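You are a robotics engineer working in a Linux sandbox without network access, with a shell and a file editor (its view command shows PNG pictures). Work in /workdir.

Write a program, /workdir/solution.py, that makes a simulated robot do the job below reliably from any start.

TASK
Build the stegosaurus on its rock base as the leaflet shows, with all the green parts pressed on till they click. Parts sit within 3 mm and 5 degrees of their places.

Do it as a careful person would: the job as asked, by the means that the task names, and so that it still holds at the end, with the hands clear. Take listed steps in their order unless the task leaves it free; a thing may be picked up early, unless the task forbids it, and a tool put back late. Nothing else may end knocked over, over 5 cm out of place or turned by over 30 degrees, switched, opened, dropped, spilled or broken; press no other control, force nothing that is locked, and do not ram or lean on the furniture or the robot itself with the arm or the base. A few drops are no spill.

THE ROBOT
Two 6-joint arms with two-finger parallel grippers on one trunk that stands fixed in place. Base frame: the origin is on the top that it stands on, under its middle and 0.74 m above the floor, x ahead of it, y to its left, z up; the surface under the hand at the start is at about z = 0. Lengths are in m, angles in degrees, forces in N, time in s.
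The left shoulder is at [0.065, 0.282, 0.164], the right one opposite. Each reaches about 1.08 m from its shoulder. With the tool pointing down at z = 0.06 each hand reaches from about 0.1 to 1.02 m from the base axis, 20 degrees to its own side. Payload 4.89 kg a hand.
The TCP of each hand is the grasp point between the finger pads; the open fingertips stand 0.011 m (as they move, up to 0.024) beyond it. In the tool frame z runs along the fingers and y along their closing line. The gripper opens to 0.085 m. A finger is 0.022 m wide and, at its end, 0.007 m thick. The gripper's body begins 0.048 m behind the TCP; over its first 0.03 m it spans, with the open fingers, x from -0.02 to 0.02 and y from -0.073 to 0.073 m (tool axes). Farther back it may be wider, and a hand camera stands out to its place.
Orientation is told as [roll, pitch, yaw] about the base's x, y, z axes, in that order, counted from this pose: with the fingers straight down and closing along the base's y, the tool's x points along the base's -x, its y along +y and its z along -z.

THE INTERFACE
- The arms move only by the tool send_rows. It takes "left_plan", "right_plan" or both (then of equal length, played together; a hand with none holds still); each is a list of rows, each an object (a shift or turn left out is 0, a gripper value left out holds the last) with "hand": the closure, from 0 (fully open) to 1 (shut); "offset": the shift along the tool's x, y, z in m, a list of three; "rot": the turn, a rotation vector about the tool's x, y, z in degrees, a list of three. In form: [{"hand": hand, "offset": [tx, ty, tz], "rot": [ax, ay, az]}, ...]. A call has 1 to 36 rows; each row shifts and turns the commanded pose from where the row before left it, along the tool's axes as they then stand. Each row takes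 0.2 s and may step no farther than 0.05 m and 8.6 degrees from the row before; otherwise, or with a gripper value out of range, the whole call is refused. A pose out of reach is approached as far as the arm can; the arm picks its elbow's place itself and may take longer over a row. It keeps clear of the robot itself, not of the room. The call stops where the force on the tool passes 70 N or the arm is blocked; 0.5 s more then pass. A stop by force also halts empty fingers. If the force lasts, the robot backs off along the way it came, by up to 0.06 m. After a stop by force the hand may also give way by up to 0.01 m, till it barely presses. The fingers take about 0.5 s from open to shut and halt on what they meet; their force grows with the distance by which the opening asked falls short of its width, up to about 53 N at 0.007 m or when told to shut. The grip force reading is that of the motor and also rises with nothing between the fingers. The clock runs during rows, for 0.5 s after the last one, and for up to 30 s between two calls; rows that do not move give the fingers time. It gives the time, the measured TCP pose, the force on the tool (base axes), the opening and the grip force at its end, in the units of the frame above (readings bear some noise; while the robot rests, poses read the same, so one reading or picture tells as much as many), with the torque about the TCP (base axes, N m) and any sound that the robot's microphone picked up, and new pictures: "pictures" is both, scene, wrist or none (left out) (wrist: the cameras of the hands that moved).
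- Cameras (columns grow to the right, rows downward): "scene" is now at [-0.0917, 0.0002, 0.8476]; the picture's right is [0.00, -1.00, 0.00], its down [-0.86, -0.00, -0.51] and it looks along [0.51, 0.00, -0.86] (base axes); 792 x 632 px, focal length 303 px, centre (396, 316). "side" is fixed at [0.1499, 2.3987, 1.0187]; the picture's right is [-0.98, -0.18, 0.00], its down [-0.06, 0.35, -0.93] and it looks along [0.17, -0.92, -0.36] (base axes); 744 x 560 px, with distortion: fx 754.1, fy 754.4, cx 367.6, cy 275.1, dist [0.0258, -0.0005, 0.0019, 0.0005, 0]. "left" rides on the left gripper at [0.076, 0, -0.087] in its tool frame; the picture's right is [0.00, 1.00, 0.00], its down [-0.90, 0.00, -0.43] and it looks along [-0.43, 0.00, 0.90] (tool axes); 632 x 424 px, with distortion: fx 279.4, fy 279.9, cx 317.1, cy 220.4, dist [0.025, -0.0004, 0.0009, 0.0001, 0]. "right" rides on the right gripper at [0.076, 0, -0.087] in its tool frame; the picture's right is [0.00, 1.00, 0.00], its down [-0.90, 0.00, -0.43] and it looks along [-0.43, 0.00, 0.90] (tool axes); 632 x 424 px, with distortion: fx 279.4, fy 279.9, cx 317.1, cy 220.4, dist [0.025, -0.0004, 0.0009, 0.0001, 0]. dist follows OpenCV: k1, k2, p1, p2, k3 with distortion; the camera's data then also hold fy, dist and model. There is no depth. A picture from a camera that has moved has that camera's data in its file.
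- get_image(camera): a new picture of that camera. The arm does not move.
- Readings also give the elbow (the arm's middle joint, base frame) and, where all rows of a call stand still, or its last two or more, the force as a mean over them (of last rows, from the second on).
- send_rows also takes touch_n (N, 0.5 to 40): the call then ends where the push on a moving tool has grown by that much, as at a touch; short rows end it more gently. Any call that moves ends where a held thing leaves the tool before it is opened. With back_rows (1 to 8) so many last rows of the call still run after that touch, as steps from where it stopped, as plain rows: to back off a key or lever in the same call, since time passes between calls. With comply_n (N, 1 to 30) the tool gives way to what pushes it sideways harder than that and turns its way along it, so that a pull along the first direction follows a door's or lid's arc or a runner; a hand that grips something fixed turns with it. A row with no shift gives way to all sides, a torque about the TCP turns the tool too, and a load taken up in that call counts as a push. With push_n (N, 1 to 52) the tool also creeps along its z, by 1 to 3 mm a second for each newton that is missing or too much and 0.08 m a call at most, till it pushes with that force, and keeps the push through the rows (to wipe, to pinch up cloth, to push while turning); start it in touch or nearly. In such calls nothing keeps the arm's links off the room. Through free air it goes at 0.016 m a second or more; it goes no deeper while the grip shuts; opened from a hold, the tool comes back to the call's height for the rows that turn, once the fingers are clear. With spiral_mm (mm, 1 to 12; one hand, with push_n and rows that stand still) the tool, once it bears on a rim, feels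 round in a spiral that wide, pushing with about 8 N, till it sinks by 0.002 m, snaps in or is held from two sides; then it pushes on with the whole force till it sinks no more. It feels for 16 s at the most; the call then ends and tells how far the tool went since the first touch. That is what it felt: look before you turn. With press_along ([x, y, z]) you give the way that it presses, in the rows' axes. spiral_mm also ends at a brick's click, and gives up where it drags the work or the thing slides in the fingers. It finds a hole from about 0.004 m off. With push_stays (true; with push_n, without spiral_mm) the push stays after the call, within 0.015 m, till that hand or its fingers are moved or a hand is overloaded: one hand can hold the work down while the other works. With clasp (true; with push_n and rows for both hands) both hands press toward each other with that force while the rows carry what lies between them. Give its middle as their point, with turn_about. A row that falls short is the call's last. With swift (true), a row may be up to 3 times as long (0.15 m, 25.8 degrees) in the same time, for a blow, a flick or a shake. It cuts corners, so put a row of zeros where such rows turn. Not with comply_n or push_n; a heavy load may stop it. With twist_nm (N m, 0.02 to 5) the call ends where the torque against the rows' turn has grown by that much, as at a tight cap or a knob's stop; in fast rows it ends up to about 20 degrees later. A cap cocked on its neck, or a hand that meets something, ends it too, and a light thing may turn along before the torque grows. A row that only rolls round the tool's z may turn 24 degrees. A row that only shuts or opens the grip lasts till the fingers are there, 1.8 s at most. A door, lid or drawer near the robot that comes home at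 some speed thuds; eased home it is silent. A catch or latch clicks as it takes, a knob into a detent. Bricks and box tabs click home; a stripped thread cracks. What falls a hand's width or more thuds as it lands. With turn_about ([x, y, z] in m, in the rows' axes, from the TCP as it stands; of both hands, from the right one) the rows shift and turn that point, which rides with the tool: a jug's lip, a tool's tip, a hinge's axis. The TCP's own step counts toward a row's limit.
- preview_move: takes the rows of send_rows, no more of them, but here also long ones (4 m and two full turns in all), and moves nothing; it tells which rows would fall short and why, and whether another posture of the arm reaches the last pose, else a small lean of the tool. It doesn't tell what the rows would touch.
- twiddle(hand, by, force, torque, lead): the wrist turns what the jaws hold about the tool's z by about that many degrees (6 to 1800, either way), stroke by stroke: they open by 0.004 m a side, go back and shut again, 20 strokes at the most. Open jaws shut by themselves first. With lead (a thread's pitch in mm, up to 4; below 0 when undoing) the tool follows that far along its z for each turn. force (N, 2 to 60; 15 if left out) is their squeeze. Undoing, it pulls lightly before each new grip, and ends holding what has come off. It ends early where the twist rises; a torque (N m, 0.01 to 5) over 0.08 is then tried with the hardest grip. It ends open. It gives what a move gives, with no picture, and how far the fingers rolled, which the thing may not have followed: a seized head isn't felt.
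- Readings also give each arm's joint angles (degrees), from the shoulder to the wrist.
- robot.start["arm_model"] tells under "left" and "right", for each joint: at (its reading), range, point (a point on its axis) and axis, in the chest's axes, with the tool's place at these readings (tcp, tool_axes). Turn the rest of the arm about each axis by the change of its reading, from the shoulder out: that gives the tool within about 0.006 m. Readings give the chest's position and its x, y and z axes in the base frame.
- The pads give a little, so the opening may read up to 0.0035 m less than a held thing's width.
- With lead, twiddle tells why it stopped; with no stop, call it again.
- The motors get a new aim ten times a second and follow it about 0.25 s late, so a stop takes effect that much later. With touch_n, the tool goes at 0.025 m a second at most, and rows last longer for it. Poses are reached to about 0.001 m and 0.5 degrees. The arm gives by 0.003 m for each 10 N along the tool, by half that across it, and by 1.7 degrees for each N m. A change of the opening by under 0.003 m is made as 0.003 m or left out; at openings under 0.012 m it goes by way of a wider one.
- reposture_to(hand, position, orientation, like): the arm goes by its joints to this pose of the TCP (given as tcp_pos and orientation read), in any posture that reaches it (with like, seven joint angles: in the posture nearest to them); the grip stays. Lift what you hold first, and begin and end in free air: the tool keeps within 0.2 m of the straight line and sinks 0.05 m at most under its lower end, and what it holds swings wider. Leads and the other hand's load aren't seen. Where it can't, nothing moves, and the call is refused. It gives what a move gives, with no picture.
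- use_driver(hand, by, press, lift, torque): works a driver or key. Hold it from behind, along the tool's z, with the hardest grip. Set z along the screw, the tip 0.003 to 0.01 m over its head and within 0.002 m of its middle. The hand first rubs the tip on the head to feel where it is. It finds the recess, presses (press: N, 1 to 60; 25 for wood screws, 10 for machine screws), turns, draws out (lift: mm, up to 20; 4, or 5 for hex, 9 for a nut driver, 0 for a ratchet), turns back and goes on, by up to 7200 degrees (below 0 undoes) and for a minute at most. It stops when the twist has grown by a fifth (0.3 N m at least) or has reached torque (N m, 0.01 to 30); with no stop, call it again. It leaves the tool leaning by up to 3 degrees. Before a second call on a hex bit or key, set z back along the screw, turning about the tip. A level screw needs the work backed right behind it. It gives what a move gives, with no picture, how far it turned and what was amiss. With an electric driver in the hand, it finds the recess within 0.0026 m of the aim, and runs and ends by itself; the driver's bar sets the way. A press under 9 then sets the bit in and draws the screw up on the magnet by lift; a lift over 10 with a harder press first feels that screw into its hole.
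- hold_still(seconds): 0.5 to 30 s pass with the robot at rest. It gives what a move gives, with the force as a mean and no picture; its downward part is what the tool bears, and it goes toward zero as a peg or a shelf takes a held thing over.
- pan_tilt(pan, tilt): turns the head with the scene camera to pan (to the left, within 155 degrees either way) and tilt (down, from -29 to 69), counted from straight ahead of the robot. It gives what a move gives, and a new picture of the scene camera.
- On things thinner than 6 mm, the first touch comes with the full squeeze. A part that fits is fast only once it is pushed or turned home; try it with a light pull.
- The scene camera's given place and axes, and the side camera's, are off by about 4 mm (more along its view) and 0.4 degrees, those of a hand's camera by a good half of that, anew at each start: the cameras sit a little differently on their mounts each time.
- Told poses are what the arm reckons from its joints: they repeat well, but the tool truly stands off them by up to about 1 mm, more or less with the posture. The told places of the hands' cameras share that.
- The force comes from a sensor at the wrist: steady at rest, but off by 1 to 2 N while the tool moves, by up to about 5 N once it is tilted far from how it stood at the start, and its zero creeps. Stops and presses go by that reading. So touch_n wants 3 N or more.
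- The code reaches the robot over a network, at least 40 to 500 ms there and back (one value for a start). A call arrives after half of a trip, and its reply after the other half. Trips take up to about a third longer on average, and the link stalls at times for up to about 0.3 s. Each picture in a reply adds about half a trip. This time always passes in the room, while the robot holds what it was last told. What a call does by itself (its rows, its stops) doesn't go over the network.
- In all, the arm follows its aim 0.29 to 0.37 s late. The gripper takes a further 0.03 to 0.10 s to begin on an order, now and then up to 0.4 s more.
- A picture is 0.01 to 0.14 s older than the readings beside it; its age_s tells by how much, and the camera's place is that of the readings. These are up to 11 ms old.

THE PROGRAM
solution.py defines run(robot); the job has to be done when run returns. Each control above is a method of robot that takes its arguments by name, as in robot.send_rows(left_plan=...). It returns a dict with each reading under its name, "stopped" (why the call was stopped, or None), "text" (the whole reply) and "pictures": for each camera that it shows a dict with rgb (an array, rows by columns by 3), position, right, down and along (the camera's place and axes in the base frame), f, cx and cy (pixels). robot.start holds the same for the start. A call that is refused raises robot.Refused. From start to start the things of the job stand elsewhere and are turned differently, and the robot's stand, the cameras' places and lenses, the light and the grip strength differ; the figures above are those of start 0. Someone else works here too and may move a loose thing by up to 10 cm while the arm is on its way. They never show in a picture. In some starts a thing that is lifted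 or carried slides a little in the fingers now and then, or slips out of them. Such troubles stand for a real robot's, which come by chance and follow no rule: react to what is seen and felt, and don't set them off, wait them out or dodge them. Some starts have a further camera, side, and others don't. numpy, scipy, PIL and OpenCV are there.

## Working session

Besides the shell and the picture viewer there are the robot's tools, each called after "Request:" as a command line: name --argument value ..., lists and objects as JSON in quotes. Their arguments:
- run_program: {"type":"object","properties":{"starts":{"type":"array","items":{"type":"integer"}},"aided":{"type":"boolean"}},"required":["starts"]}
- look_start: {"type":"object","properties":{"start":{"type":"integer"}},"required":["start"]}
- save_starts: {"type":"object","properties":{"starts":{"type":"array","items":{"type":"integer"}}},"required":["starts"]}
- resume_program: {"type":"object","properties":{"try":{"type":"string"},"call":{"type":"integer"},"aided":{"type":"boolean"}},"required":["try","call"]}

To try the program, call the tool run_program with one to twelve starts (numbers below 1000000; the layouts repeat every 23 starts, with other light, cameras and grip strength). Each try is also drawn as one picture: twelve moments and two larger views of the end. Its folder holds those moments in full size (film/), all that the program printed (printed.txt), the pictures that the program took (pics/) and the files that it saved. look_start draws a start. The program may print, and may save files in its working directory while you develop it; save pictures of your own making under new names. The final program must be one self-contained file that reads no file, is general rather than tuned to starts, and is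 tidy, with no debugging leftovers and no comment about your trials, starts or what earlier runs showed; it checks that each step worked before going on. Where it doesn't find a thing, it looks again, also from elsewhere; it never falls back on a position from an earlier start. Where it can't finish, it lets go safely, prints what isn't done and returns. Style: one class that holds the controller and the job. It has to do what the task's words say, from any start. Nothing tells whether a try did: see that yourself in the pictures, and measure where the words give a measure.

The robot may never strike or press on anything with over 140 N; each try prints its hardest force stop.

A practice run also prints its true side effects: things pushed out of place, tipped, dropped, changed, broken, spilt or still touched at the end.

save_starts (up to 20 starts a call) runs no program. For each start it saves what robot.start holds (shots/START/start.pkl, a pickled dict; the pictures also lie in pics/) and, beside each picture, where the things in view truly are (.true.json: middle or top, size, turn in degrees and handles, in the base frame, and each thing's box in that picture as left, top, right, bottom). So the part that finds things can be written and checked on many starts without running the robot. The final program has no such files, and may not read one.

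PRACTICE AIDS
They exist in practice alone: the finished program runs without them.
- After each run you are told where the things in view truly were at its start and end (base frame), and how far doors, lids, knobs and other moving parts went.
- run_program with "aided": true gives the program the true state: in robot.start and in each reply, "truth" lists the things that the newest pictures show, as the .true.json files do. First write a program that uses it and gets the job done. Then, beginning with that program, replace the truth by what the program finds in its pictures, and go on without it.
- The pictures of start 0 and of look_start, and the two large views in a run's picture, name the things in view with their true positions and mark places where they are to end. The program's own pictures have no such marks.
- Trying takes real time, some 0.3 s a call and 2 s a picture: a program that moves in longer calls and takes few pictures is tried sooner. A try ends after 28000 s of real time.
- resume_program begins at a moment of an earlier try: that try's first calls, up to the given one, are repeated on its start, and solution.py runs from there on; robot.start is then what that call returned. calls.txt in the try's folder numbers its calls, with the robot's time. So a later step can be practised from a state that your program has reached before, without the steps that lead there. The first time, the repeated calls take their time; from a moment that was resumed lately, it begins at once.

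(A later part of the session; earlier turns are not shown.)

View /tmp/m.png

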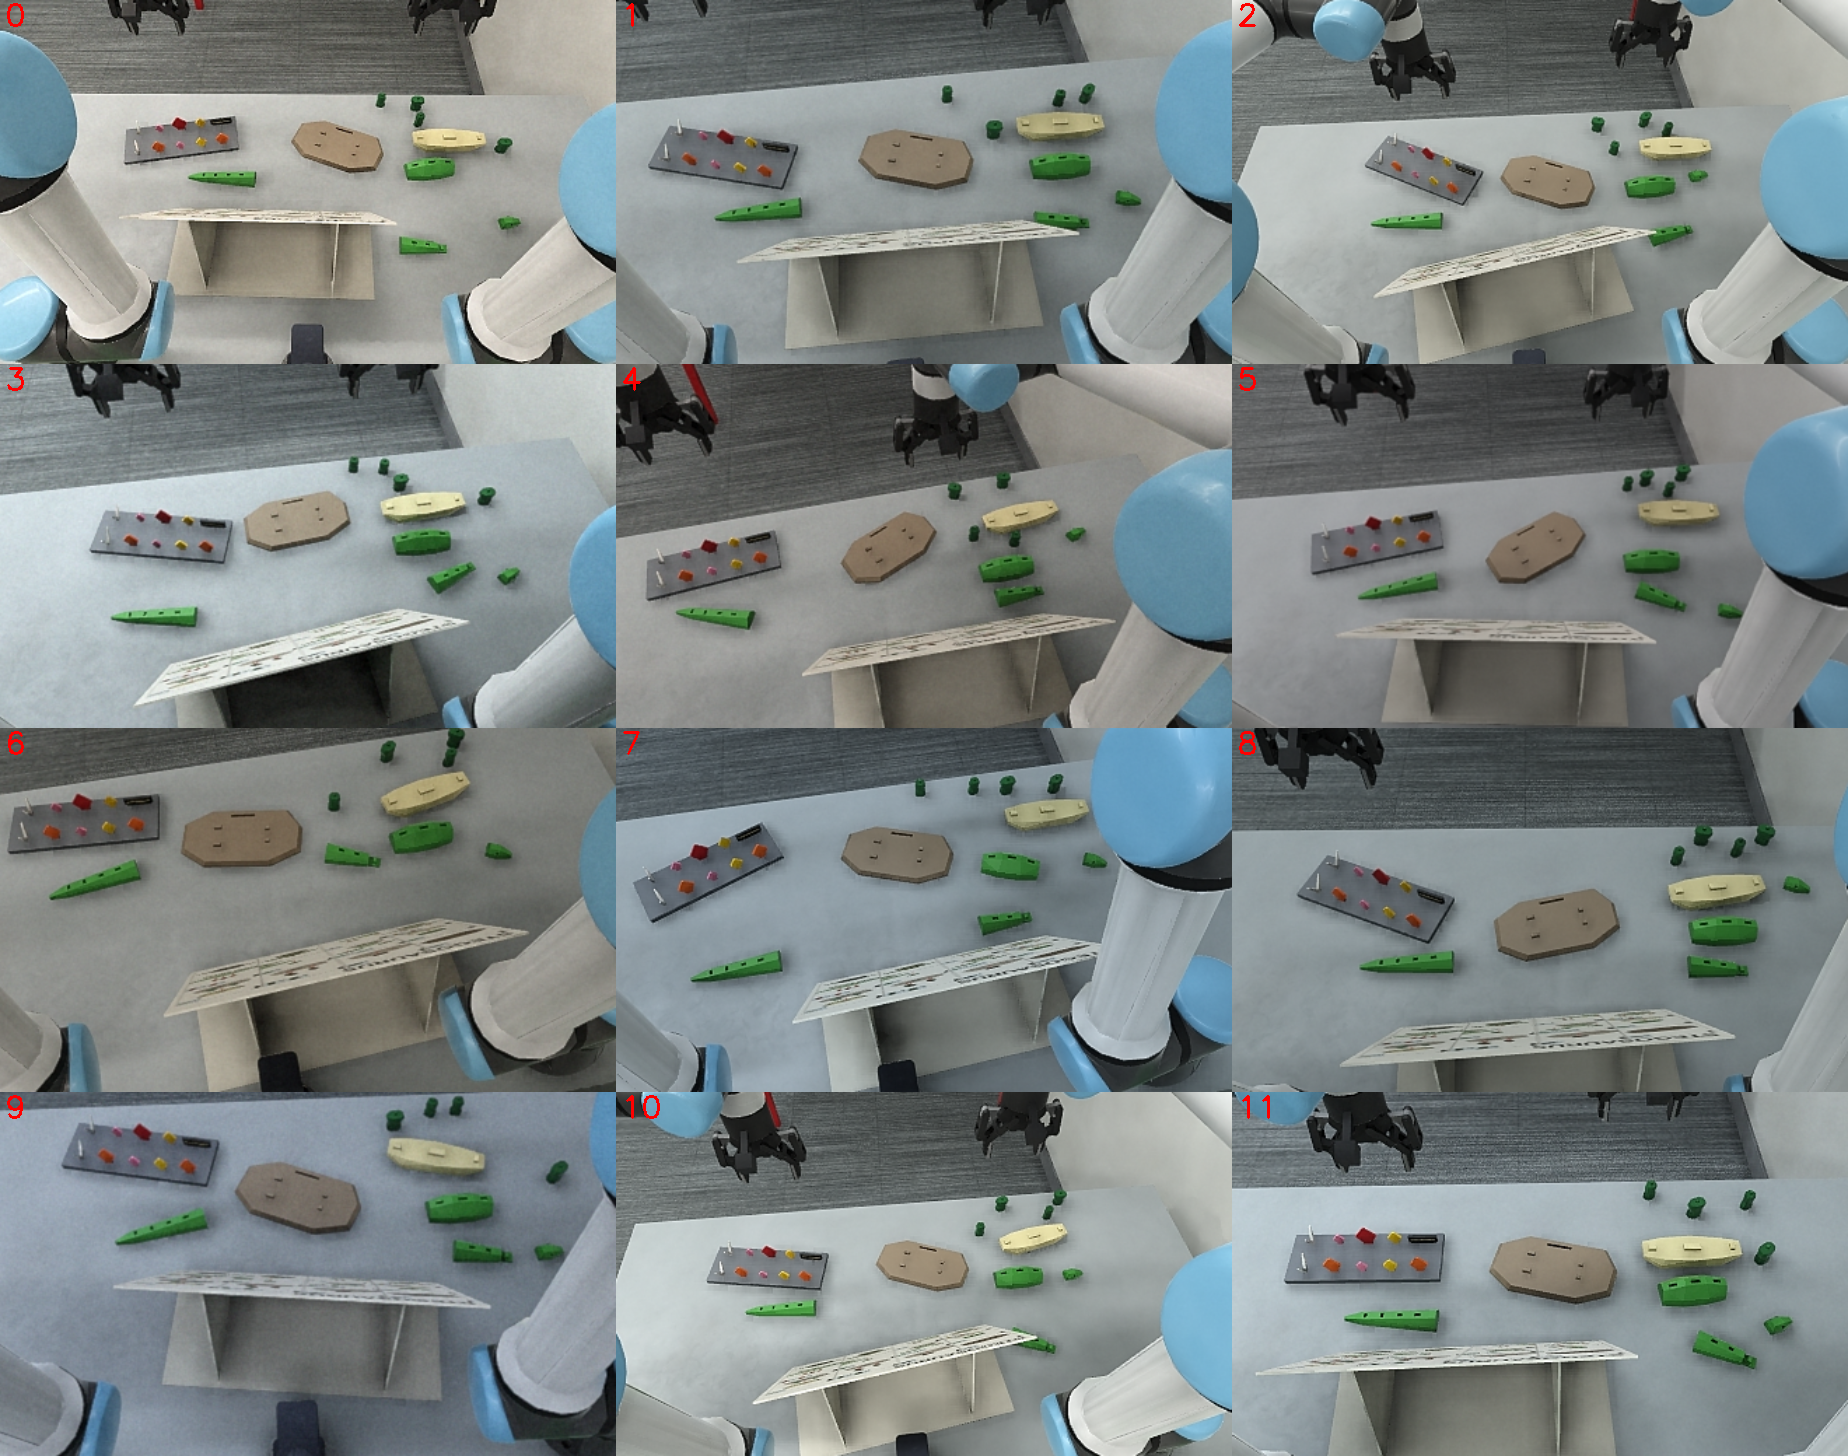

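```bash
cd /workdir; python3 - <<'E'
import pickle,json,glob,collections
allv=collections.defaultdict(list)
for i in range(25):
    s=pickle.load(open(f'shots/{i}/start.pkl','rb'))
    th={}
    for f in glob.glob(f'shots/{i}/pics/*.true.json'):
        for t in json.load(open(f))['things']:
            th[(t['name'],tuple(t['centre']))]=t
    print(i,list(s['pictures'].keys()),[ (c,p['rgb'].shape[:2],p['f']) for c,p in s['pictures'].items() if c!='side'],s['left_tcp_pos'],s['right_tcp_pos'],s['left_orientation'],s['head pan, tilt'])
    print('    ',[(t['name'][:6],t['centre'][:2],t['yaw']) for t in th.values() if 'leg' in t['name'] or t['name'] in('rock base','model belly','title plaque')])
    for t in th.values(): allv[t['name']].append(tuple(t['size'])+(t['foot_top_z'][0],))
for k,v in allv.items(): print(k,collections.Counter(v))
E
```

```text
0 ['scene', 'right', 'left', 'side'] [('scene', (632, 792), 302.6), ('right', (424, 632), 279.4), ('left', (424, 632), 279.4)] [0.6216, 0.3083, 0.2645] [0.5619, -0.2511, 0.3149] [0.0, 0.0, 0.0] [0.2, 59.1]
     [('rock b', [0.516, -0.071], 69.0), ('model ', [0.529, -0.34], 89.0), ('title ', [0.58, 0.216], 100.0), ('thin l', [0.652, -0.187], 89.0), ('thin l', [0.589, -0.277], 115.0), ('thick ', [0.642, -0.277], 88.0), ('thick ', [0.51, -0.467], 90.0)]
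1 ['scene', 'right', 'left', 'side'] [('scene', (632, 792), 368.5), ('right', (424, 632), 279.4), ('left', (424, 632), 279.4)] [0.6247, 0.3199, 0.2742] [0.5793, -0.2418, 0.2408] [0.0, 0.0, 0.0] [-6.5, 58.5]
     [('rock b', [0.472, -0.059], 72.0), ('model ', [0.513, -0.354], 86.0), ('title ', [0.519, 0.211], 73.0), ('thin l', [0.617, -0.14], 91.0), ('thin l', [0.58, -0.371], 68.0), ('thick ', [0.514, -0.22], 84.0), ('thick ', [0.585, -0.431], 129.0)]
2 ['scene', 'right', 'left', 'side'] [('scene', (632, 792), 307.2), ('right', (424, 632), 279.4), ('left', (424, 632), 279.4)] [0.529, 0.1866, 0.2482] [0.5635, -0.253, 0.2773] [0.0, 0.1, -0.1] [-3.7, 56.5]
     [('rock b', [0.472, -0.062], 68.0), ('model ', [0.547, -0.381], 88.0), ('title ', [0.505, 0.13], 63.0), ('thin l', [0.552, -0.231], 58.0), ('thin l', [0.605, -0.377], 98.0), ('thick ', [0.629, -0.2], 70.0), ('thick ', [0.639, -0.324], 120.0)]
3 ['scene', 'right', 'left', 'side'] [('scene', (632, 792), 361.8), ('right', (424, 632), 279.4), ('left', (424, 632), 279.4)] [0.5352, 0.1671, 0.3338] [0.5212, -0.2083, 0.3388] [0.0, 0.0, -0.1] [-8.1, 56.4]
     [('rock b', [0.531, -0.068], 97.0), ('model ', [0.527, -0.331], 91.0), ('title ', [0.534, 0.103], 77.0), ('thin l', [0.656, -0.209], 75.0), ('thin l', [0.641, -0.274], 68.0), ('thick ', [0.591, -0.299], 95.0), ('thick ', [0.53, -0.469], 91.0)]
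4 ['scene', 'right', 'left', 'side'] [('scene', (632, 792), 340.8), ('right', (424, 632), 279.4), ('left', (424, 632), 279.4)] [0.5603, 0.2567, 0.319] [0.5356, -0.1672, 0.2457] [0.0, 0.0, 0.0] [-12.1, 54.1]
     [('rock b', [0.53, -0.067], 117.0), ('model ', [0.544, -0.368], 94.0), ('title ', [0.604, 0.211], 95.0), ('thin l', [0.515, -0.252], 93.0), ('thin l', [0.481, -0.335], 79.0), ('thick ', [0.645, -0.241], 64.0), ('thick ', [0.653, -0.362], 82.0)]
5 ['scene', 'right', 'left', 'side'] [('scene', (632, 792), 344.6), ('right', (424, 632), 279.4), ('left', (424, 632), 279.4)] [0.5276, 0.1913, 0.3451] [0.6045, -0.231, 0.2507] [0.0, 0.0, 0.0] [-6.0, 55.6]
     [('rock b', [0.485, -0.06], 118.0), ('model ', [0.541, -0.377], 84.0), ('title ', [0.579, 0.183], 99.0), ('thin l', [0.631, -0.284], 92.0), ('thin l', [0.605, -0.374], 90.0), ('thick ', [0.643, -0.329], 103.0), ('thick ', [0.65, -0.416], 91.0)]
6 ['scene', 'right', 'left', 'side'] [('scene', (632, 792), 392.0), ('right', (424, 632), 279.4), ('left', (424, 632), 279.4)] [0.6614, 0.36, 0.3113] [0.5075, -0.2395, 0.2751] [0.0, -0.1, 0.0] [-10.4, 62.8]
     [('rock b', [0.496, -0.001], 81.0), ('model ', [0.524, -0.355], 101.0), ('title ', [0.606, 0.179], 86.0), ('thin l', [0.535, -0.181], 79.0), ('thin l', [0.598, -0.426], 99.0), ('thick ', [0.635, -0.31], 119.0), ('thick ', [0.645, -0.452], 53.0)]
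7 ['scene', 'right', 'left', 'side'] [('scene', (632, 792), 365.1), ('right', (424, 632), 279.4), ('left', (424, 632), 279.4)] [0.6245, 0.2983, 0.3248] [0.6124, -0.1686, 0.2644] [0.0, 0.1, 0.0] [-9.9, 61.1]
     [('rock b', [0.501, -0.064], 71.0), ('model ', [0.544, -0.383], 89.0), ('title ', [0.594, 0.226], 113.0), ('thin l', [0.655, -0.136], 81.0), ('thin l', [0.64, -0.25], 99.0), ('thick ', [0.629, -0.321], 98.0), ('thick ', [0.616, -0.423], 117.0)]
8 ['scene', 'right', 'left', 'side'] [('scene', (632, 792), 407.8), ('right', (424, 632), 279.4), ('left', (424, 632), 279.4)] [0.4904, 0.2739, 0.3172] [0.6584, -0.3271, 0.2913] [-0.1, 0.0, 0.4] [-0.5, 55.4]
     [('rock b', [0.457, -0.031], 103.0), ('model ', [0.521, -0.32], 97.0), ('title ', [0.508, 0.193], 68.0), ('thin l', [0.599, -0.261], 117.0), ('thin l', [0.619, -0.379], 126.0), ('thick ', [0.648, -0.316], 83.0), ('thick ', [0.649, -0.436], 58.0)]
9 ['scene', 'right', 'left', 'side'] [('scene', (632, 792), 401.7), ('right', (424, 632), 279.4), ('left', (424, 632), 279.4)] [0.5166, 0.2186, 0.2483] [0.6079, -0.2804, 0.2709] [0.0, 0.0, 0.0] [-2.9, 64.0]
     [('rock b', [0.457, -0.016], 67.0), ('model ', [0.526, -0.268], 75.0), ('title ', [0.575, 0.164], 78.0), ('thin l', [0.639, -0.276], 62.0), ('thin l', [0.64, -0.326], 88.0), ('thick ', [0.61, -0.203], 96.0), ('thick ', [0.478, -0.477], 120.0)]
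10 ['scene', 'right', 'left', 'side'] [('scene', (632, 792), 301.4), ('right', (424, 632), 279.4), ('left', (424, 632), 279.4)] [0.5174, 0.2194, 0.296] [0.5111, -0.2316, 0.3207] [0.0, 0.0, 0.1] [-6.0, 56.8]
     [('rock b', [0.482, -0.061], 69.0), ('model ', [0.528, -0.343], 101.0), ('title ', [0.522, 0.205], 80.0), ('thin l', [0.566, -0.215], 93.0), ('thin l', [0.603, -0.401], 109.0), ('thick ', [0.645, -0.286], 104.0), ('thick ', [0.651, -0.443], 92.0)]
11 ['scene', 'right', 'left', 'side'] [('scene', (632, 792), 410.2), ('right', (424, 632), 279.4), ('left', (424, 632), 279.4)] [0.5132, 0.2268, 0.2408] [0.541, -0.1487, 0.3049] [0.0, 0.0, 0.0] [-1.1, 56.7]
     [('rock b', [0.48, -0.034], 77.0), ('model ', [0.507, -0.28], 90.0), ('title ', [0.54, 0.199], 90.0), ('thin l', [0.649, -0.225], 114.0), ('thin l', [0.62, -0.406], 120.0), ('thick ', [0.603, -0.303], 110.0), ('thick ', [0.496, -0.407], 124.0)]
12 ['scene', 'right', 'left', 'side'] [('scene', (632, 792), 410.1), ('right', (424, 632), 279.4), ('left', (424, 632), 279.4)] [0.527, 0.1923, 0.252] [0.6051, -0.2473, 0.2773] [-0.1, -0.2, 0.2] [0.5, 58.8]
     [('rock b', [0.471, -0.081], 101.0), ('model ', [0.537, -0.325], 94.0), ('title ', [0.602, 0.161], 108.0), ('thin l', [0.593, -0.143], 62.0), ('thin l', [0.596, -0.31], 89.0), ('thick ', [0.648, -0.316], 118.0), ('thick ', [0.474, -0.416], 79.0)]
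13 ['scene', 'right', 'left', 'side'] [('scene', (632, 792), 390.4), ('right', (424, 632), 279.4), ('left', (424, 632), 279.4)] [0.6365, 0.2885, 0.275] [0.5338, -0.1727, 0.2393] [0.0, 0.1, 0.0] [-6.6, 46.9]
     [('rock b', [0.448, -0.028], 120.0), ('model ', [0.533, -0.298], 82.0), ('title ', [0.594, 0.168], 87.0), ('thin l', [0.657, -0.265], 79.0), ('thin l', [0.617, -0.381], 58.0), ('thick ', [0.643, -0.332], 71.0), ('thick ', [0.573, -0.478], 119.0)]
14 ['scene', 'right', 'left', 'side'] [('scene', (632, 792), 346.2), ('right', (424, 632), 279.4), ('left', (424, 632), 279.4)] [0.498, 0.2576, 0.303] [0.5475, -0.2701, 0.3198] [0.1, 0.0, 0.0] [-11.3, 61.4]
     [('rock b', [0.498, -0.042], 88.0), ('model ', [0.527, -0.327], 79.0), ('title ', [0.572, 0.135], 84.0), ('thin l', [0.612, -0.197], 56.0), ('thin l', [0.605, -0.346], 111.0), ('thick ', [0.562, -0.196], 118.0), ('thick ', [0.569, -0.482], 84.0)]
15 ['scene', 'right', 'left', 'side'] [('scene', (632, 792), 326.0), ('right', (424, 632), 279.4), ('left', (424, 632), 279.4)] [0.5948, 0.3302, 0.3393] [0.53, -0.1842, 0.2822] [0.0, -0.1, 0.0] [6.1, 54.0]
     [('rock b', [0.51, -0.015], 64.0), ('model ', [0.539, -0.364], 92.0), ('title ', [0.557, 0.194], 68.0), ('thin l', [0.588, -0.196], 80.0), ('thin l', [0.474, -0.401], 104.0), ('thick ', [0.511, -0.199], 57.0), ('thick ', [0.64, -0.43], 104.0)]
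16 ['scene', 'right', 'left', 'side'] [('scene', (632, 792), 357.2), ('right', (424, 632), 279.4), ('left', (424, 632), 279.4)] [0.5209, 0.289, 0.258] [0.5167, -0.2188, 0.3144] [0.0, 0.0, 0.0] [-5.1, 52.9]
     [('rock b', [0.456, -0.039], 57.0), ('model ', [0.543, -0.37], 86.0), ('title ', [0.506, 0.172], 80.0), ('thin l', [0.62, -0.115], 56.0), ('thin l', [0.47, -0.372], 55.0), ('thick ', [0.606, -0.181], 110.0), ('thick ', [0.53, -0.499], 99.0)]
17 ['scene', 'right', 'left', 'side'] [('scene', (632, 792), 349.8), ('right', (424, 632), 279.4), ('left', (424, 632), 279.4)] [0.5834, 0.2107, 0.2478] [0.5553, -0.3071, 0.2805] [0.0, -0.1, 0.0] [-8.7, 51.2]
     [('rock b', [0.501, -0.064], 107.0), ('model ', [0.533, -0.367], 96.0), ('title ', [0.526, 0.139], 91.0), ('thin l', [0.602, -0.234], 98.0), ('thin l', [0.624, -0.322], 93.0), ('thick ', [0.65, -0.205], 71.0), ('thick ', [0.603, -0.482], 98.0)]
18 ['scene', 'right', 'left', 'side'] [('scene', (632, 792), 358.4), ('right', (424, 632), 279.4), ('left', (424, 632), 279.4)] [0.5704, 0.2759, 0.3239] [0.6345, -0.1949, 0.2655] [0.0, 0.0, 0.0] [0.5, 59.1]
     [('rock b', [0.477, -0.041], 107.0), ('model ', [0.53, -0.381], 100.0), ('title ', [0.549, 0.168], 91.0), ('thin l', [0.547, -0.198], 77.0), ('thin l', [0.597, -0.41], 91.0), ('thick ', [0.542, -0.256], 81.0), ('thick ', [0.631, -0.471], 102.0)]
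19 ['scene', 'right', 'left', 'side'] [('scene', (632, 792), 391.2), ('right', (424, 632), 279.4), ('left', (424, 632), 279.4)] [0.6797, 0.3948, 0.2468] [0.5265, -0.193, 0.2814] [0.0, 0.0, 0.0] [-0.9, 56.3]
     [('rock b', [0.505, -0.043], 58.0), ('model ', [0.536, -0.351], 84.0), ('title ', [0.624, 0.218], 108.0), ('thin l', [0.659, -0.178], 102.0), ('thin l', [0.642, -0.289], 69.0), ('thick ', [0.65, -0.338], 109.0), ('thick ', [0.534, -0.491], 90.0)]
20 ['scene', 'right', 'left', 'side'] [('scene', (632, 792), 335.3), ('right', (424, 632), 279.4), ('left', (424, 632), 279.4)] [0.5145, 0.2237, 0.3214] [0.5098, -0.2344, 0.3404] [0.0, 0.0, 0.0] [-6.5, 57.4]
     [('rock b', [0.513, -0.071], 57.0), ('model ', [0.53, -0.339], 78.0), ('title ', [0.645, 0.137], 101.0), ('thin l', [0.625, -0.243], 109.0), ('thin l', [0.658, -0.361], 107.0), ('thick ', [0.636, -0.297], 85.0), ('thick ', [0.642, -0.464], 112.0)]
21 ['scene', 'right', 'left', 'side'] [('scene', (632, 792), 326.6), ('right', (424, 632), 279.4), ('left', (424, 632), 279.4)] [0.6031, 0.3332, 0.3193] [0.3708, -0.1156, 0.2914] [0.0, 0.0, 0.0] [-4.1, 56.0]
     [('rock b', [0.465, -0.049], 114.0), ('model ', [0.518, -0.373], 93.0), ('title ', [0.564, 0.182], 92.0), ('thin l', [0.643, -0.182], 60.0), ('thin l', [0.658, -0.399], 101.0), ('thick ', [0.582, -0.3], 74.0), ('thick ', [0.58, -0.446], 100.0)]
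22 ['scene', 'right', 'left', 'side'] [('scene', (632, 792), 361.3), ('right', (424, 632), 279.4), ('left', (424, 632), 279.4)] [0.5174, 0.307, 0.2489] [0.5242, -0.1993, 0.2672] [0.0, -0.1, 0.0] [-3.5, 49.1]
     [('rock b', [0.452, -0.021], 108.0), ('model ', [0.516, -0.27], 97.0), ('title ', [0.631, 0.228], 108.0), ('thin l', [0.634, -0.245], 103.0), ('thin l', [0.641, -0.359], 57.0), ('thick ', [0.587, -0.303], 99.0), ('thick ', [0.541, -0.443], 78.0)]
23 ['scene', 'right', 'left', 'side'] [('scene', (632, 792), 310.3), ('right', (424, 632), 279.4), ('left', (424, 632), 279.4)] [0.519, 0.2125, 0.2888] [0.5386, -0.158, 0.2642] [0.0, 0.0, 0.0] [-4.6, 57.4]
     [('rock b', [0.516, -0.071], 69.0), ('model ', [0.529, -0.34], 89.0), ('title ', [0.58, 0.216], 100.0), ('thin l', [0.652, -0.187], 89.0), ('thin l', [0.589, -0.277], 115.0), ('thick ', [0.642, -0.277], 88.0), ('thick ', [0.51, -0.467], 90.0)]
24 ['scene', 'right', 'left', 'side'] [('scene', (632, 792), 392.0), ('right', (424, 632), 279.4), ('left', (424, 632), 279.4)] [0.5595, 0.2809, 0.3317] [0.5269, -0.1928, 0.3428] [0.0, 0.0, 0.0] [-6.3, 56.1]
     [('rock b', [0.472, -0.059], 72.0), ('model ', [0.513, -0.354], 86.0), ('title ', [0.519, 0.211], 73.0), ('thin l', [0.617, -0.14], 91.0), ('thin l', [0.58, -0.371], 68.0), ('thick ', [0.514, -0.22], 84.0), ('thick ', [0.585, -0.431], 129.0)]
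rock base Counter({(0.222, 0.12, 0.021, 0.0): 25})
model belly Counter({(0.172, 0.058, 0.031, 0.0): 25})
red back plate Counter({(0.036, 0.005, 0.049, 0.005): 25})
orange back plate Counter({(0.03, 0.005, 0.042, 0.005): 50})
yellow back plate Counter({(0.024, 0.005, 0.035, 0.005): 50})
pink back plate Counter({(0.019, 0.005, 0.03, 0.005): 50})
tail spike Counter({(0.005, 0.034, 0.037, 0.005): 50})
title plaque Counter({(0.052, 0.005, 0.025, 0.005): 25})
thin leg Counter({(0.022, 0.017, 0.043, 0.0): 50})
thick leg Counter({(0.034, 0.02, 0.043, 0.0): 50})
```

Request:
look_start --start 8

```text
time: 0.0
left_tcp_pos: [0.4904, 0.2739, 0.3172]
left_orientation: [-0.1, 0.0, 0.4]
left_wrist_force: [0.0, 0.0, 0.0]
left_ft_torque: [0.0, 0.0, 0.0]
left_opening: 0.0851
left_grasp_force: 0.0
left_joint angles: [1.6, -7.7, 0.0, 101.5, 93.9, 89.9, 2.0]
left_elbow: [0.0029, 0.4149, 0.5848]
right_tcp_pos: [0.6584, -0.3271, 0.2913]
right_orientation: [0.0, 0.0, 0.0]
right_wrist_force: [0.0, 0.0, 0.0]
right_ft_torque: [0.0, 0.0, 0.0]
right_opening: 0.0851
right_grasp_force: 0.0
right_joint angles: [-4.0, 13.7, 0.0, 82.6, 96.4, 90.0, -4.0]
right_elbow: [0.1609, -0.4202, 0.5771]
chest position: [-0.0, 0.0001, 0.1639]
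chest axes: [[1.0, 0.0004, 0.0], [-0.0004, 1.0, 0.0], [0.0, 0.0, 1.0]]
head pan, tilt: [-0.5, 55.4]
pictures: runs/003_start8/pics/000_scene.png, runs/003_start8/pics/000_right.png, runs/003_start8/pics/000_left.png, runs/003_start8/pics/000_side.png
```

```bash
mkdir -p /workdir/dev; cd /workdir; cat > dev/lib0.py <<'E'
import numpy as np, cv2, pickle
from scipy.spatial.transform import Rotation as Rot
R0=np.diag([-1.,1,-1])
def ori(r,p,y): return Rot.from_euler('xyz',[r,p,y],degrees=True).as_matrix()@R0
def rpy(R): return Rot.from_matrix(R@R0).as_euler('xyz',degrees=True)
class C:
    def __init__(s,robot):
        s.r=robot; s.last=robot.start; s.n=0; s.log=[]
    def pose(s,h): return np.array(s.last[h+'_tcp_pos']),ori(*s.last[h+'_orientation'])
    def rows(s,p0,Ra,p1,Rb,step=0.045,ang=8.0,hand=None):
        rv=Rot.from_matrix(Ra.T@Rb).as_rotvec()
        n=int(max(1,np.ceil(np.linalg.norm(p1-p0)/step),np.ceil(np.degrees(np.linalg.norm(rv))/ang)))
        out=[];R=Ra
        for i in range(n):
            d={'offset':(R.T@((p1-p0)/n)).tolist(),'rot':np.degrees(rv/n).tolist()}
            if hand is not None: d['hand']=hand
            out.append(d); R=R@Rot.from_rotvec(rv/n).as_matrix()
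        return out
    def go(s,h,p,R,pic=None,hand=None,step=0.045,**k):
        p0,Ra=s.pose(h)
        rows=s.rows(p0,Ra,np.array(p,float),R,hand=hand,step=step)
        while rows:
            a,rows=rows[:36],rows[36:]
            kk=dict(k)
            s.last=s.r.send_rows(**{h+'_plan':a},**kk)
            if s.last['stopped']: print('STOP',s.last['stopped']);break
        print(h,np.round(p,4),np.round(rpy(R),1),'->',s.last[h+'_tcp_pos'],s.last[h+'_orientation'],s.last[h+'_joint angles'],s.last['time'])
        if pic: return s.pic(h,pic)
    def pic(s,h,name):
        r=s.r.get_image(camera=h)
        P=r['pictures'][h]
        s.log.append((name,h,P,{k:v for k,v in r.items() if k!='pictures'}))
        return P
    def save(s,f='log.pkl'): pickle.dump(s.log,open(f,'wb'))
    def look(s,h,target,dist,R,name):
        # put the camera at dist from target along its view
        al=R@np.array([-0.43,0,0.903]); cam=np.array(target)-dist*al
        return s.go(h,cam-R@np.array([0.076,0,-0.087]),R,pic=name)
E
cat dev/lib0.py > solution.py; cat >> solution.py <<'E'
def run(robot):
    c=C(robot)
    c.go('left',[0.55,0.15,0.3],ori(0,0,0))
    c.go('left',[0.55,0.12,0.3],ori(0,0,-170))
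    R=Rot.from_euler('y',35,degrees=True).as_matrix()@ori(0,0,180)
    c.look('left',[0.23,0.08,0.12],0.32,R,'leaf')
    for y in (0.22,0.08,-0.05):
        for z in (0.19,0.1):
            c.look('left',[0.23-(z-0.12)*0.4,y,z],0.2,R,'leaf')
    c.go('left',[0.55,0.15,0.3],ori(0,0,-170))
    print(c.last['text'])
    c.save()
E
```

```text
(no output)
```

Request:
run_program --starts '[0]' --aided true

```text
start 0: the program ran to its end; ended at 20 s after 17 calls; force stops 0; side effects: none; picture: runs/004_start0/film.png
truly, at the start (base frame, m): rock base middle [0.516, -0.071, 0.011], turned 69.0 degrees; model belly middle [0.529, -0.34, 0.016], turned 89.0 degrees; red back plate middle [0.563, 0.315, 0.03], turned 100.0 degrees; orange back plate middle [0.521, 0.206, 0.026], turned 100.0 degrees; orange back plate middle [0.496, 0.354, 0.026], turned 100.0 degrees; yellow back plate middle [0.572, 0.266, 0.023], turned 100.0 degrees; pink back plate middle [0.504, 0.305, 0.02], turned 100.0 degrees; yellow back plate middle [0.512, 0.256, 0.023], turned 100.0 degrees; pink back plate middle [0.555, 0.364, 0.02], turned 100.0 degrees; tail spike middle [0.487, 0.404, 0.024], turned 100.0 degrees; tail spike middle [0.547, 0.413, 0.024], turned 100.0 degrees; title plaque middle [0.58, 0.216, 0.018], turned 100.0 degrees; thin leg middle [0.652, -0.187, 0.022], turned 89.0 degrees; thin leg middle [0.589, -0.277, 0.022], turned 115.0 degrees; thick leg middle [0.642, -0.277, 0.022], turned 88.0 degrees; thick leg middle [0.51, -0.467, 0.022], turned 90.0 degrees
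truly, at the end (base frame, m): rock base middle [0.516, -0.071, 0.011], turned 69.0 degrees; model belly middle [0.529, -0.34, 0.016], turned 89.0 degrees; red back plate middle [0.563, 0.315, 0.03], turned 100.0 degrees; orange back plate middle [0.521, 0.206, 0.026], turned 100.0 degrees; orange back plate middle [0.496, 0.354, 0.026], turned 100.0 degrees; yellow back plate middle [0.572, 0.266, 0.023], turned 100.0 degrees; yellow back plate middle [0.512, 0.256, 0.023], turned 100.0 degrees; tail spike middle [0.487, 0.404, 0.024], turned 100.0 degrees; tail spike middle [0.547, 0.413, 0.024], turned 100.0 degrees; title plaque middle [0.58, 0.216, 0.018], turned 100.0 degrees; thin leg middle [0.652, -0.187, 0.022], turned 89.0 degrees; thin leg middle [0.589, -0.277, 0.022], turned 115.0 degrees; thick leg middle [0.642, -0.277, 0.022], turned 88.0 degrees; thick leg middle [0.51, -0.467, 0.022], turned 90.0 degrees; model back middle [0.45, -0.283, 0.019], turned 97.0 degrees; model neck middle [0.255, -0.244, 0.014], turned 86.0 degrees
left [0.55 0.15 0.3 ] [0. 0. 0.] -> [0.5495, 0.1502, 0.3003] [0.1, -0.1, 0.0] [15.1, 7.2, 0.0, 89.2, 96.5, 90.2, 15.1] 1.5
left [0.55 0.12 0.3 ] [   0.    0. -170.] -> [0.55, 0.1194, 0.2999] [-0.1, -0.3, -169.9] [18.0, 9.5, 0.0, 86.4, 95.7, 90.0, -151.9] 6.7
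left [0.3963 0.08   0.2501] [  0. -35. 180.] -> [0.397, 0.0806, 0.2508] [0.2, -34.6, 179.8] [22.2, 13.4, 0.0, 87.5, 68.3, 77.4, -161.6] 8.4
left [0.2639 0.22   0.2609] [  0. -35. 180.] -> [0.2637, 0.2205, 0.2603] [0.2, -35.1, 179.7] [10.4, -13.0, 0.0, 112.3, 64.6, 84.0, -171.7] 10.2
left [0.2999 0.22   0.1709] [  0. -35. 180.] -> [0.2995, 0.2199, 0.1706] [0.0, -35.4, -179.9] [9.5, -4.2, 0.0, 118.7, 79.5, 84.4, -172.1] 11.6
left [0.2639 0.08   0.2609] [  0. -35. 180.] -> [0.2634, 0.0795, 0.2607] [-0.2, -34.8, -179.9] [28.8, -0.8, 0.0, 102.2, 70.0, 74.2, -155.6] 13.3
left [0.2999 0.08   0.1709] [  0. -35. 180.] -> [0.3003, 0.0803, 0.1711] [-0.2, -35.1, -179.9] [26.6, 6.8, 0.0, 107.8, 82.5, 75.2, -157.6] 14.7
left [ 0.2639 -0.05    0.2609] [  0. -35. 180.] -> [0.2635, -0.05, 0.2611] [0.2, -34.6, 179.7] [40.7, 12.3, 0.0, 88.4, 73.1, 68.2, -144.9] 16.3
left [ 0.2999 -0.05    0.1709] [  0. -35. 180.] -> [0.2998, -0.0499, 0.1709] [0.1, -35.2, -179.9] [38.2, 19.0, 0.0, 93.4, 83.4, 68.9, -147.2] 17.8
left [0.55 0.15 0.3 ] [   0.    0. -170.] -> [0.5505, 0.1504, 0.3001] [0.3, -0.1, -169.9] [14.8, 7.2, 0.0, 89.1, 96.4, 89.7, -155.1] 20.2
time: 20.2
left_tcp_pos: [0.5505, 0.1504, 0.3001]
left_orientation: [0.3, -0.1, -169.9]
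left_wrist_force: [0.1, -0.5, 0.3]
left_ft_torque: [0.07, -0.05, -0.02]
left_opening: 0.0852
left_grasp_force: 0.1
left_joint angles: [14.8, 7.2, 0.0, 89.1, 96.4, 89.7, -155.1]
left_elbow: [0.1098, 0.3999, 0.5858]
right_tcp_pos: [0.5619, -0.251, 0.315]
right_orientation: [0.0, 0.0, 0.0]
right_wrist_force: [0.0, -0.2, 0.0]
right_ft_torque: [0.03, 0.0, 0.0]
right_opening: 0.0852
right_grasp_force: 0.0
right_joint angles: [4.0, 2.9, 0.0, 91.7, 94.6, 90.0, 4.0]
right_elbow: [0.0809, -0.412, 0.5881]
left joints allow a turn about the tool's z of: [20.0, -330.0]
chest position: [-0.0, 0.0002, 0.1641]
chest axes: [[1.0, 0.0, 0.0], [0.0, 1.0, 0.0], [0.0, 0.0, 1.0]]
head pan, tilt: [0.2, 59.1]
```

```bash
cd /workdir; ls -R runs/004_start0 | head -70; cat runs/004_start0/calls.txt | cut -c1-200; python3 - <<'E'
import pickle,cv2,numpy as np,glob
f=glob.glob('runs/004_start0/**/log.pkl',recursive=True);print(f)
L=pickle.load(open(f[0],'rb'))
ims=[cv2.resize(l[2]['rgb'][...,::-1],None,fx=1.5,fy=1.5,interpolation=cv2.INTER_CUBIC) for l in L]
cv2.imwrite('/tmp/a.png',cv2.resize(L[0][2]['rgb'][...,::-1],None,fx=2.5,fy=2.5,interpolation=cv2.INTER_CUBIC))
cv2.imwrite('/tmp/m.png',np.vstack([np.hstack(ims[i:i+2]) for i in (1,3,5)]))
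for t in L[0][3]['truth']: print(t)
E
```

```text
runs/004_start0:
calls.txt
film
film.png
log.pkl
pics
printed.txt
solution.py

runs/004_start0/film:
00_0s.png
01_0s.png
02_7s.png
03_7s.png
04_7s.png
05_12s.png
06_12s.png
07_18s.png
08_18s.png
09_18s.png
10_20s.png
11_20s.png

runs/004_start0/pics:
000_left.json
000_left.png
000_right.json
000_right.png
000_scene.json
000_scene.png
000_side.json
000_side.png
005_left.json
005_left.png
007_left.json
007_left.png
009_left.json
009_left.png
012_left.json
012_left.png
014_left.json
014_left.png
016_left.json
016_left.png
019_left.json
019_left.png
1 1.5 s send_rows
2 6.7 s send_rows
3 8.4 s send_rows
4 8.4 s get_image
5 10.2 s send_rows
6 10.3 s get_image
7 11.6 s send_rows
8 11.7 s get_image
9 13.3 s send_rows
10 13.3 s get_image
11 14.7 s send_rows
12 14.8 s get_image
13 16.3 s send_rows
14 16.4 s get_image
15 17.8 s send_rows
16 17.9 s get_image
17 20.2 s send_rows
['runs/004_start0/log.pkl']
{'name': 'rock base', 'centre': [0.516, -0.071, 0.011], 'size': [0.222, 0.12, 0.021], 'yaw': 69.0, 'tilt': 0, 'foot_top_z': [0.0, 0.021]}
{'name': 'model belly', 'centre': [0.529, -0.34, 0.016], 'size': [0.172, 0.058, 0.031], 'yaw': 89.0, 'tilt': 0, 'foot_top_z': [0.0, 0.031]}
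{'name': 'red back plate', 'centre': [0.563, 0.315, 0.03], 'size': [0.036, 0.005, 0.049], 'yaw': 100.0, 'tilt': 0, 'foot_top_z': [0.005, 0.054]}
{'name': 'orange back plate', 'centre': [0.521, 0.206, 0.026], 'size': [0.03, 0.005, 0.042], 'yaw': 100.0, 'tilt': 0, 'foot_top_z': [0.005, 0.047]}
{'name': 'orange back plate', 'centre': [0.496, 0.354, 0.026], 'size': [0.03, 0.005, 0.042], 'yaw': 100.0, 'tilt': 0, 'foot_top_z': [0.005, 0.047]}
{'name': 'yellow back plate', 'centre': [0.572, 0.266, 0.023], 'size': [0.024, 0.005, 0.035], 'yaw': 100.0, 'tilt': 0, 'foot_top_z': [0.005, 0.04]}
{'name': 'yellow back plate', 'centre': [0.512, 0.256, 0.023], 'size': [0.024, 0.005, 0.035], 'yaw': 100.0, 'tilt': 0, 'foot_top_z': [0.005, 0.04]}
{'name': 'tail spike', 'centre': [0.487, 0.404, 0.024], 'size': [0.005, 0.034, 0.037], 'yaw': 100.0, 'tilt': 0, 'foot_top_z': [0.005, 0.042]}
{'name': 'tail spike', 'centre': [0.547, 0.413, 0.024], 'size': [0.005, 0.034, 0.037], 'yaw': 100.0, 'tilt': 0, 'foot_top_z': [0.005, 0.042]}
{'name': 'title plaque', 'centre': [0.58, 0.216, 0.018], 'size': [0.052, 0.005, 0.025], 'yaw': 100.0, 'tilt': 0, 'foot_top_z': [0.005, 0.03]}
{'name': 'thin leg', 'centre': [0.652, -0.187, 0.022], 'size': [0.022, 0.017, 0.043], 'yaw': 89.0, 'tilt': 0, 'foot_top_z': [0.0, 0.043]}
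{'name': 'thin leg', 'centre': [0.589, -0.277, 0.022], 'size': [0.022, 0.017, 0.043], 'yaw': 115.0, 'tilt': 0, 'foot_top_z': [0.0, 0.043]}
{'name': 'thick leg', 'centre': [0.642, -0.277, 0.022], 'size': [0.034, 0.02, 0.043], 'yaw': 88.0, 'tilt': 0, 'foot_top_z': [0.0, 0.043]}
{'name': 'thick leg', 'centre': [0.51, -0.467, 0.022], 'size': [0.034, 0.02, 0.043], 'yaw': 90.0, 'tilt': 0, 'foot_top_z': [0.0, 0.043]}
{'name': 'model back', 'centre': [0.45, -0.283, 0.019], 'size': [0.11, 0.052, 0.037], 'yaw': 97.0, 'tilt': 0, 'foot_top_z': [0.0, 0.037]}
{'name': 'model neck', 'centre': [0.255, -0.244, 0.014], 'size': [0.099, 0.038, 0.027], 'yaw': 86.0, 'tilt': 0, 'foot_top_z': [0.0, 0.027]}
```

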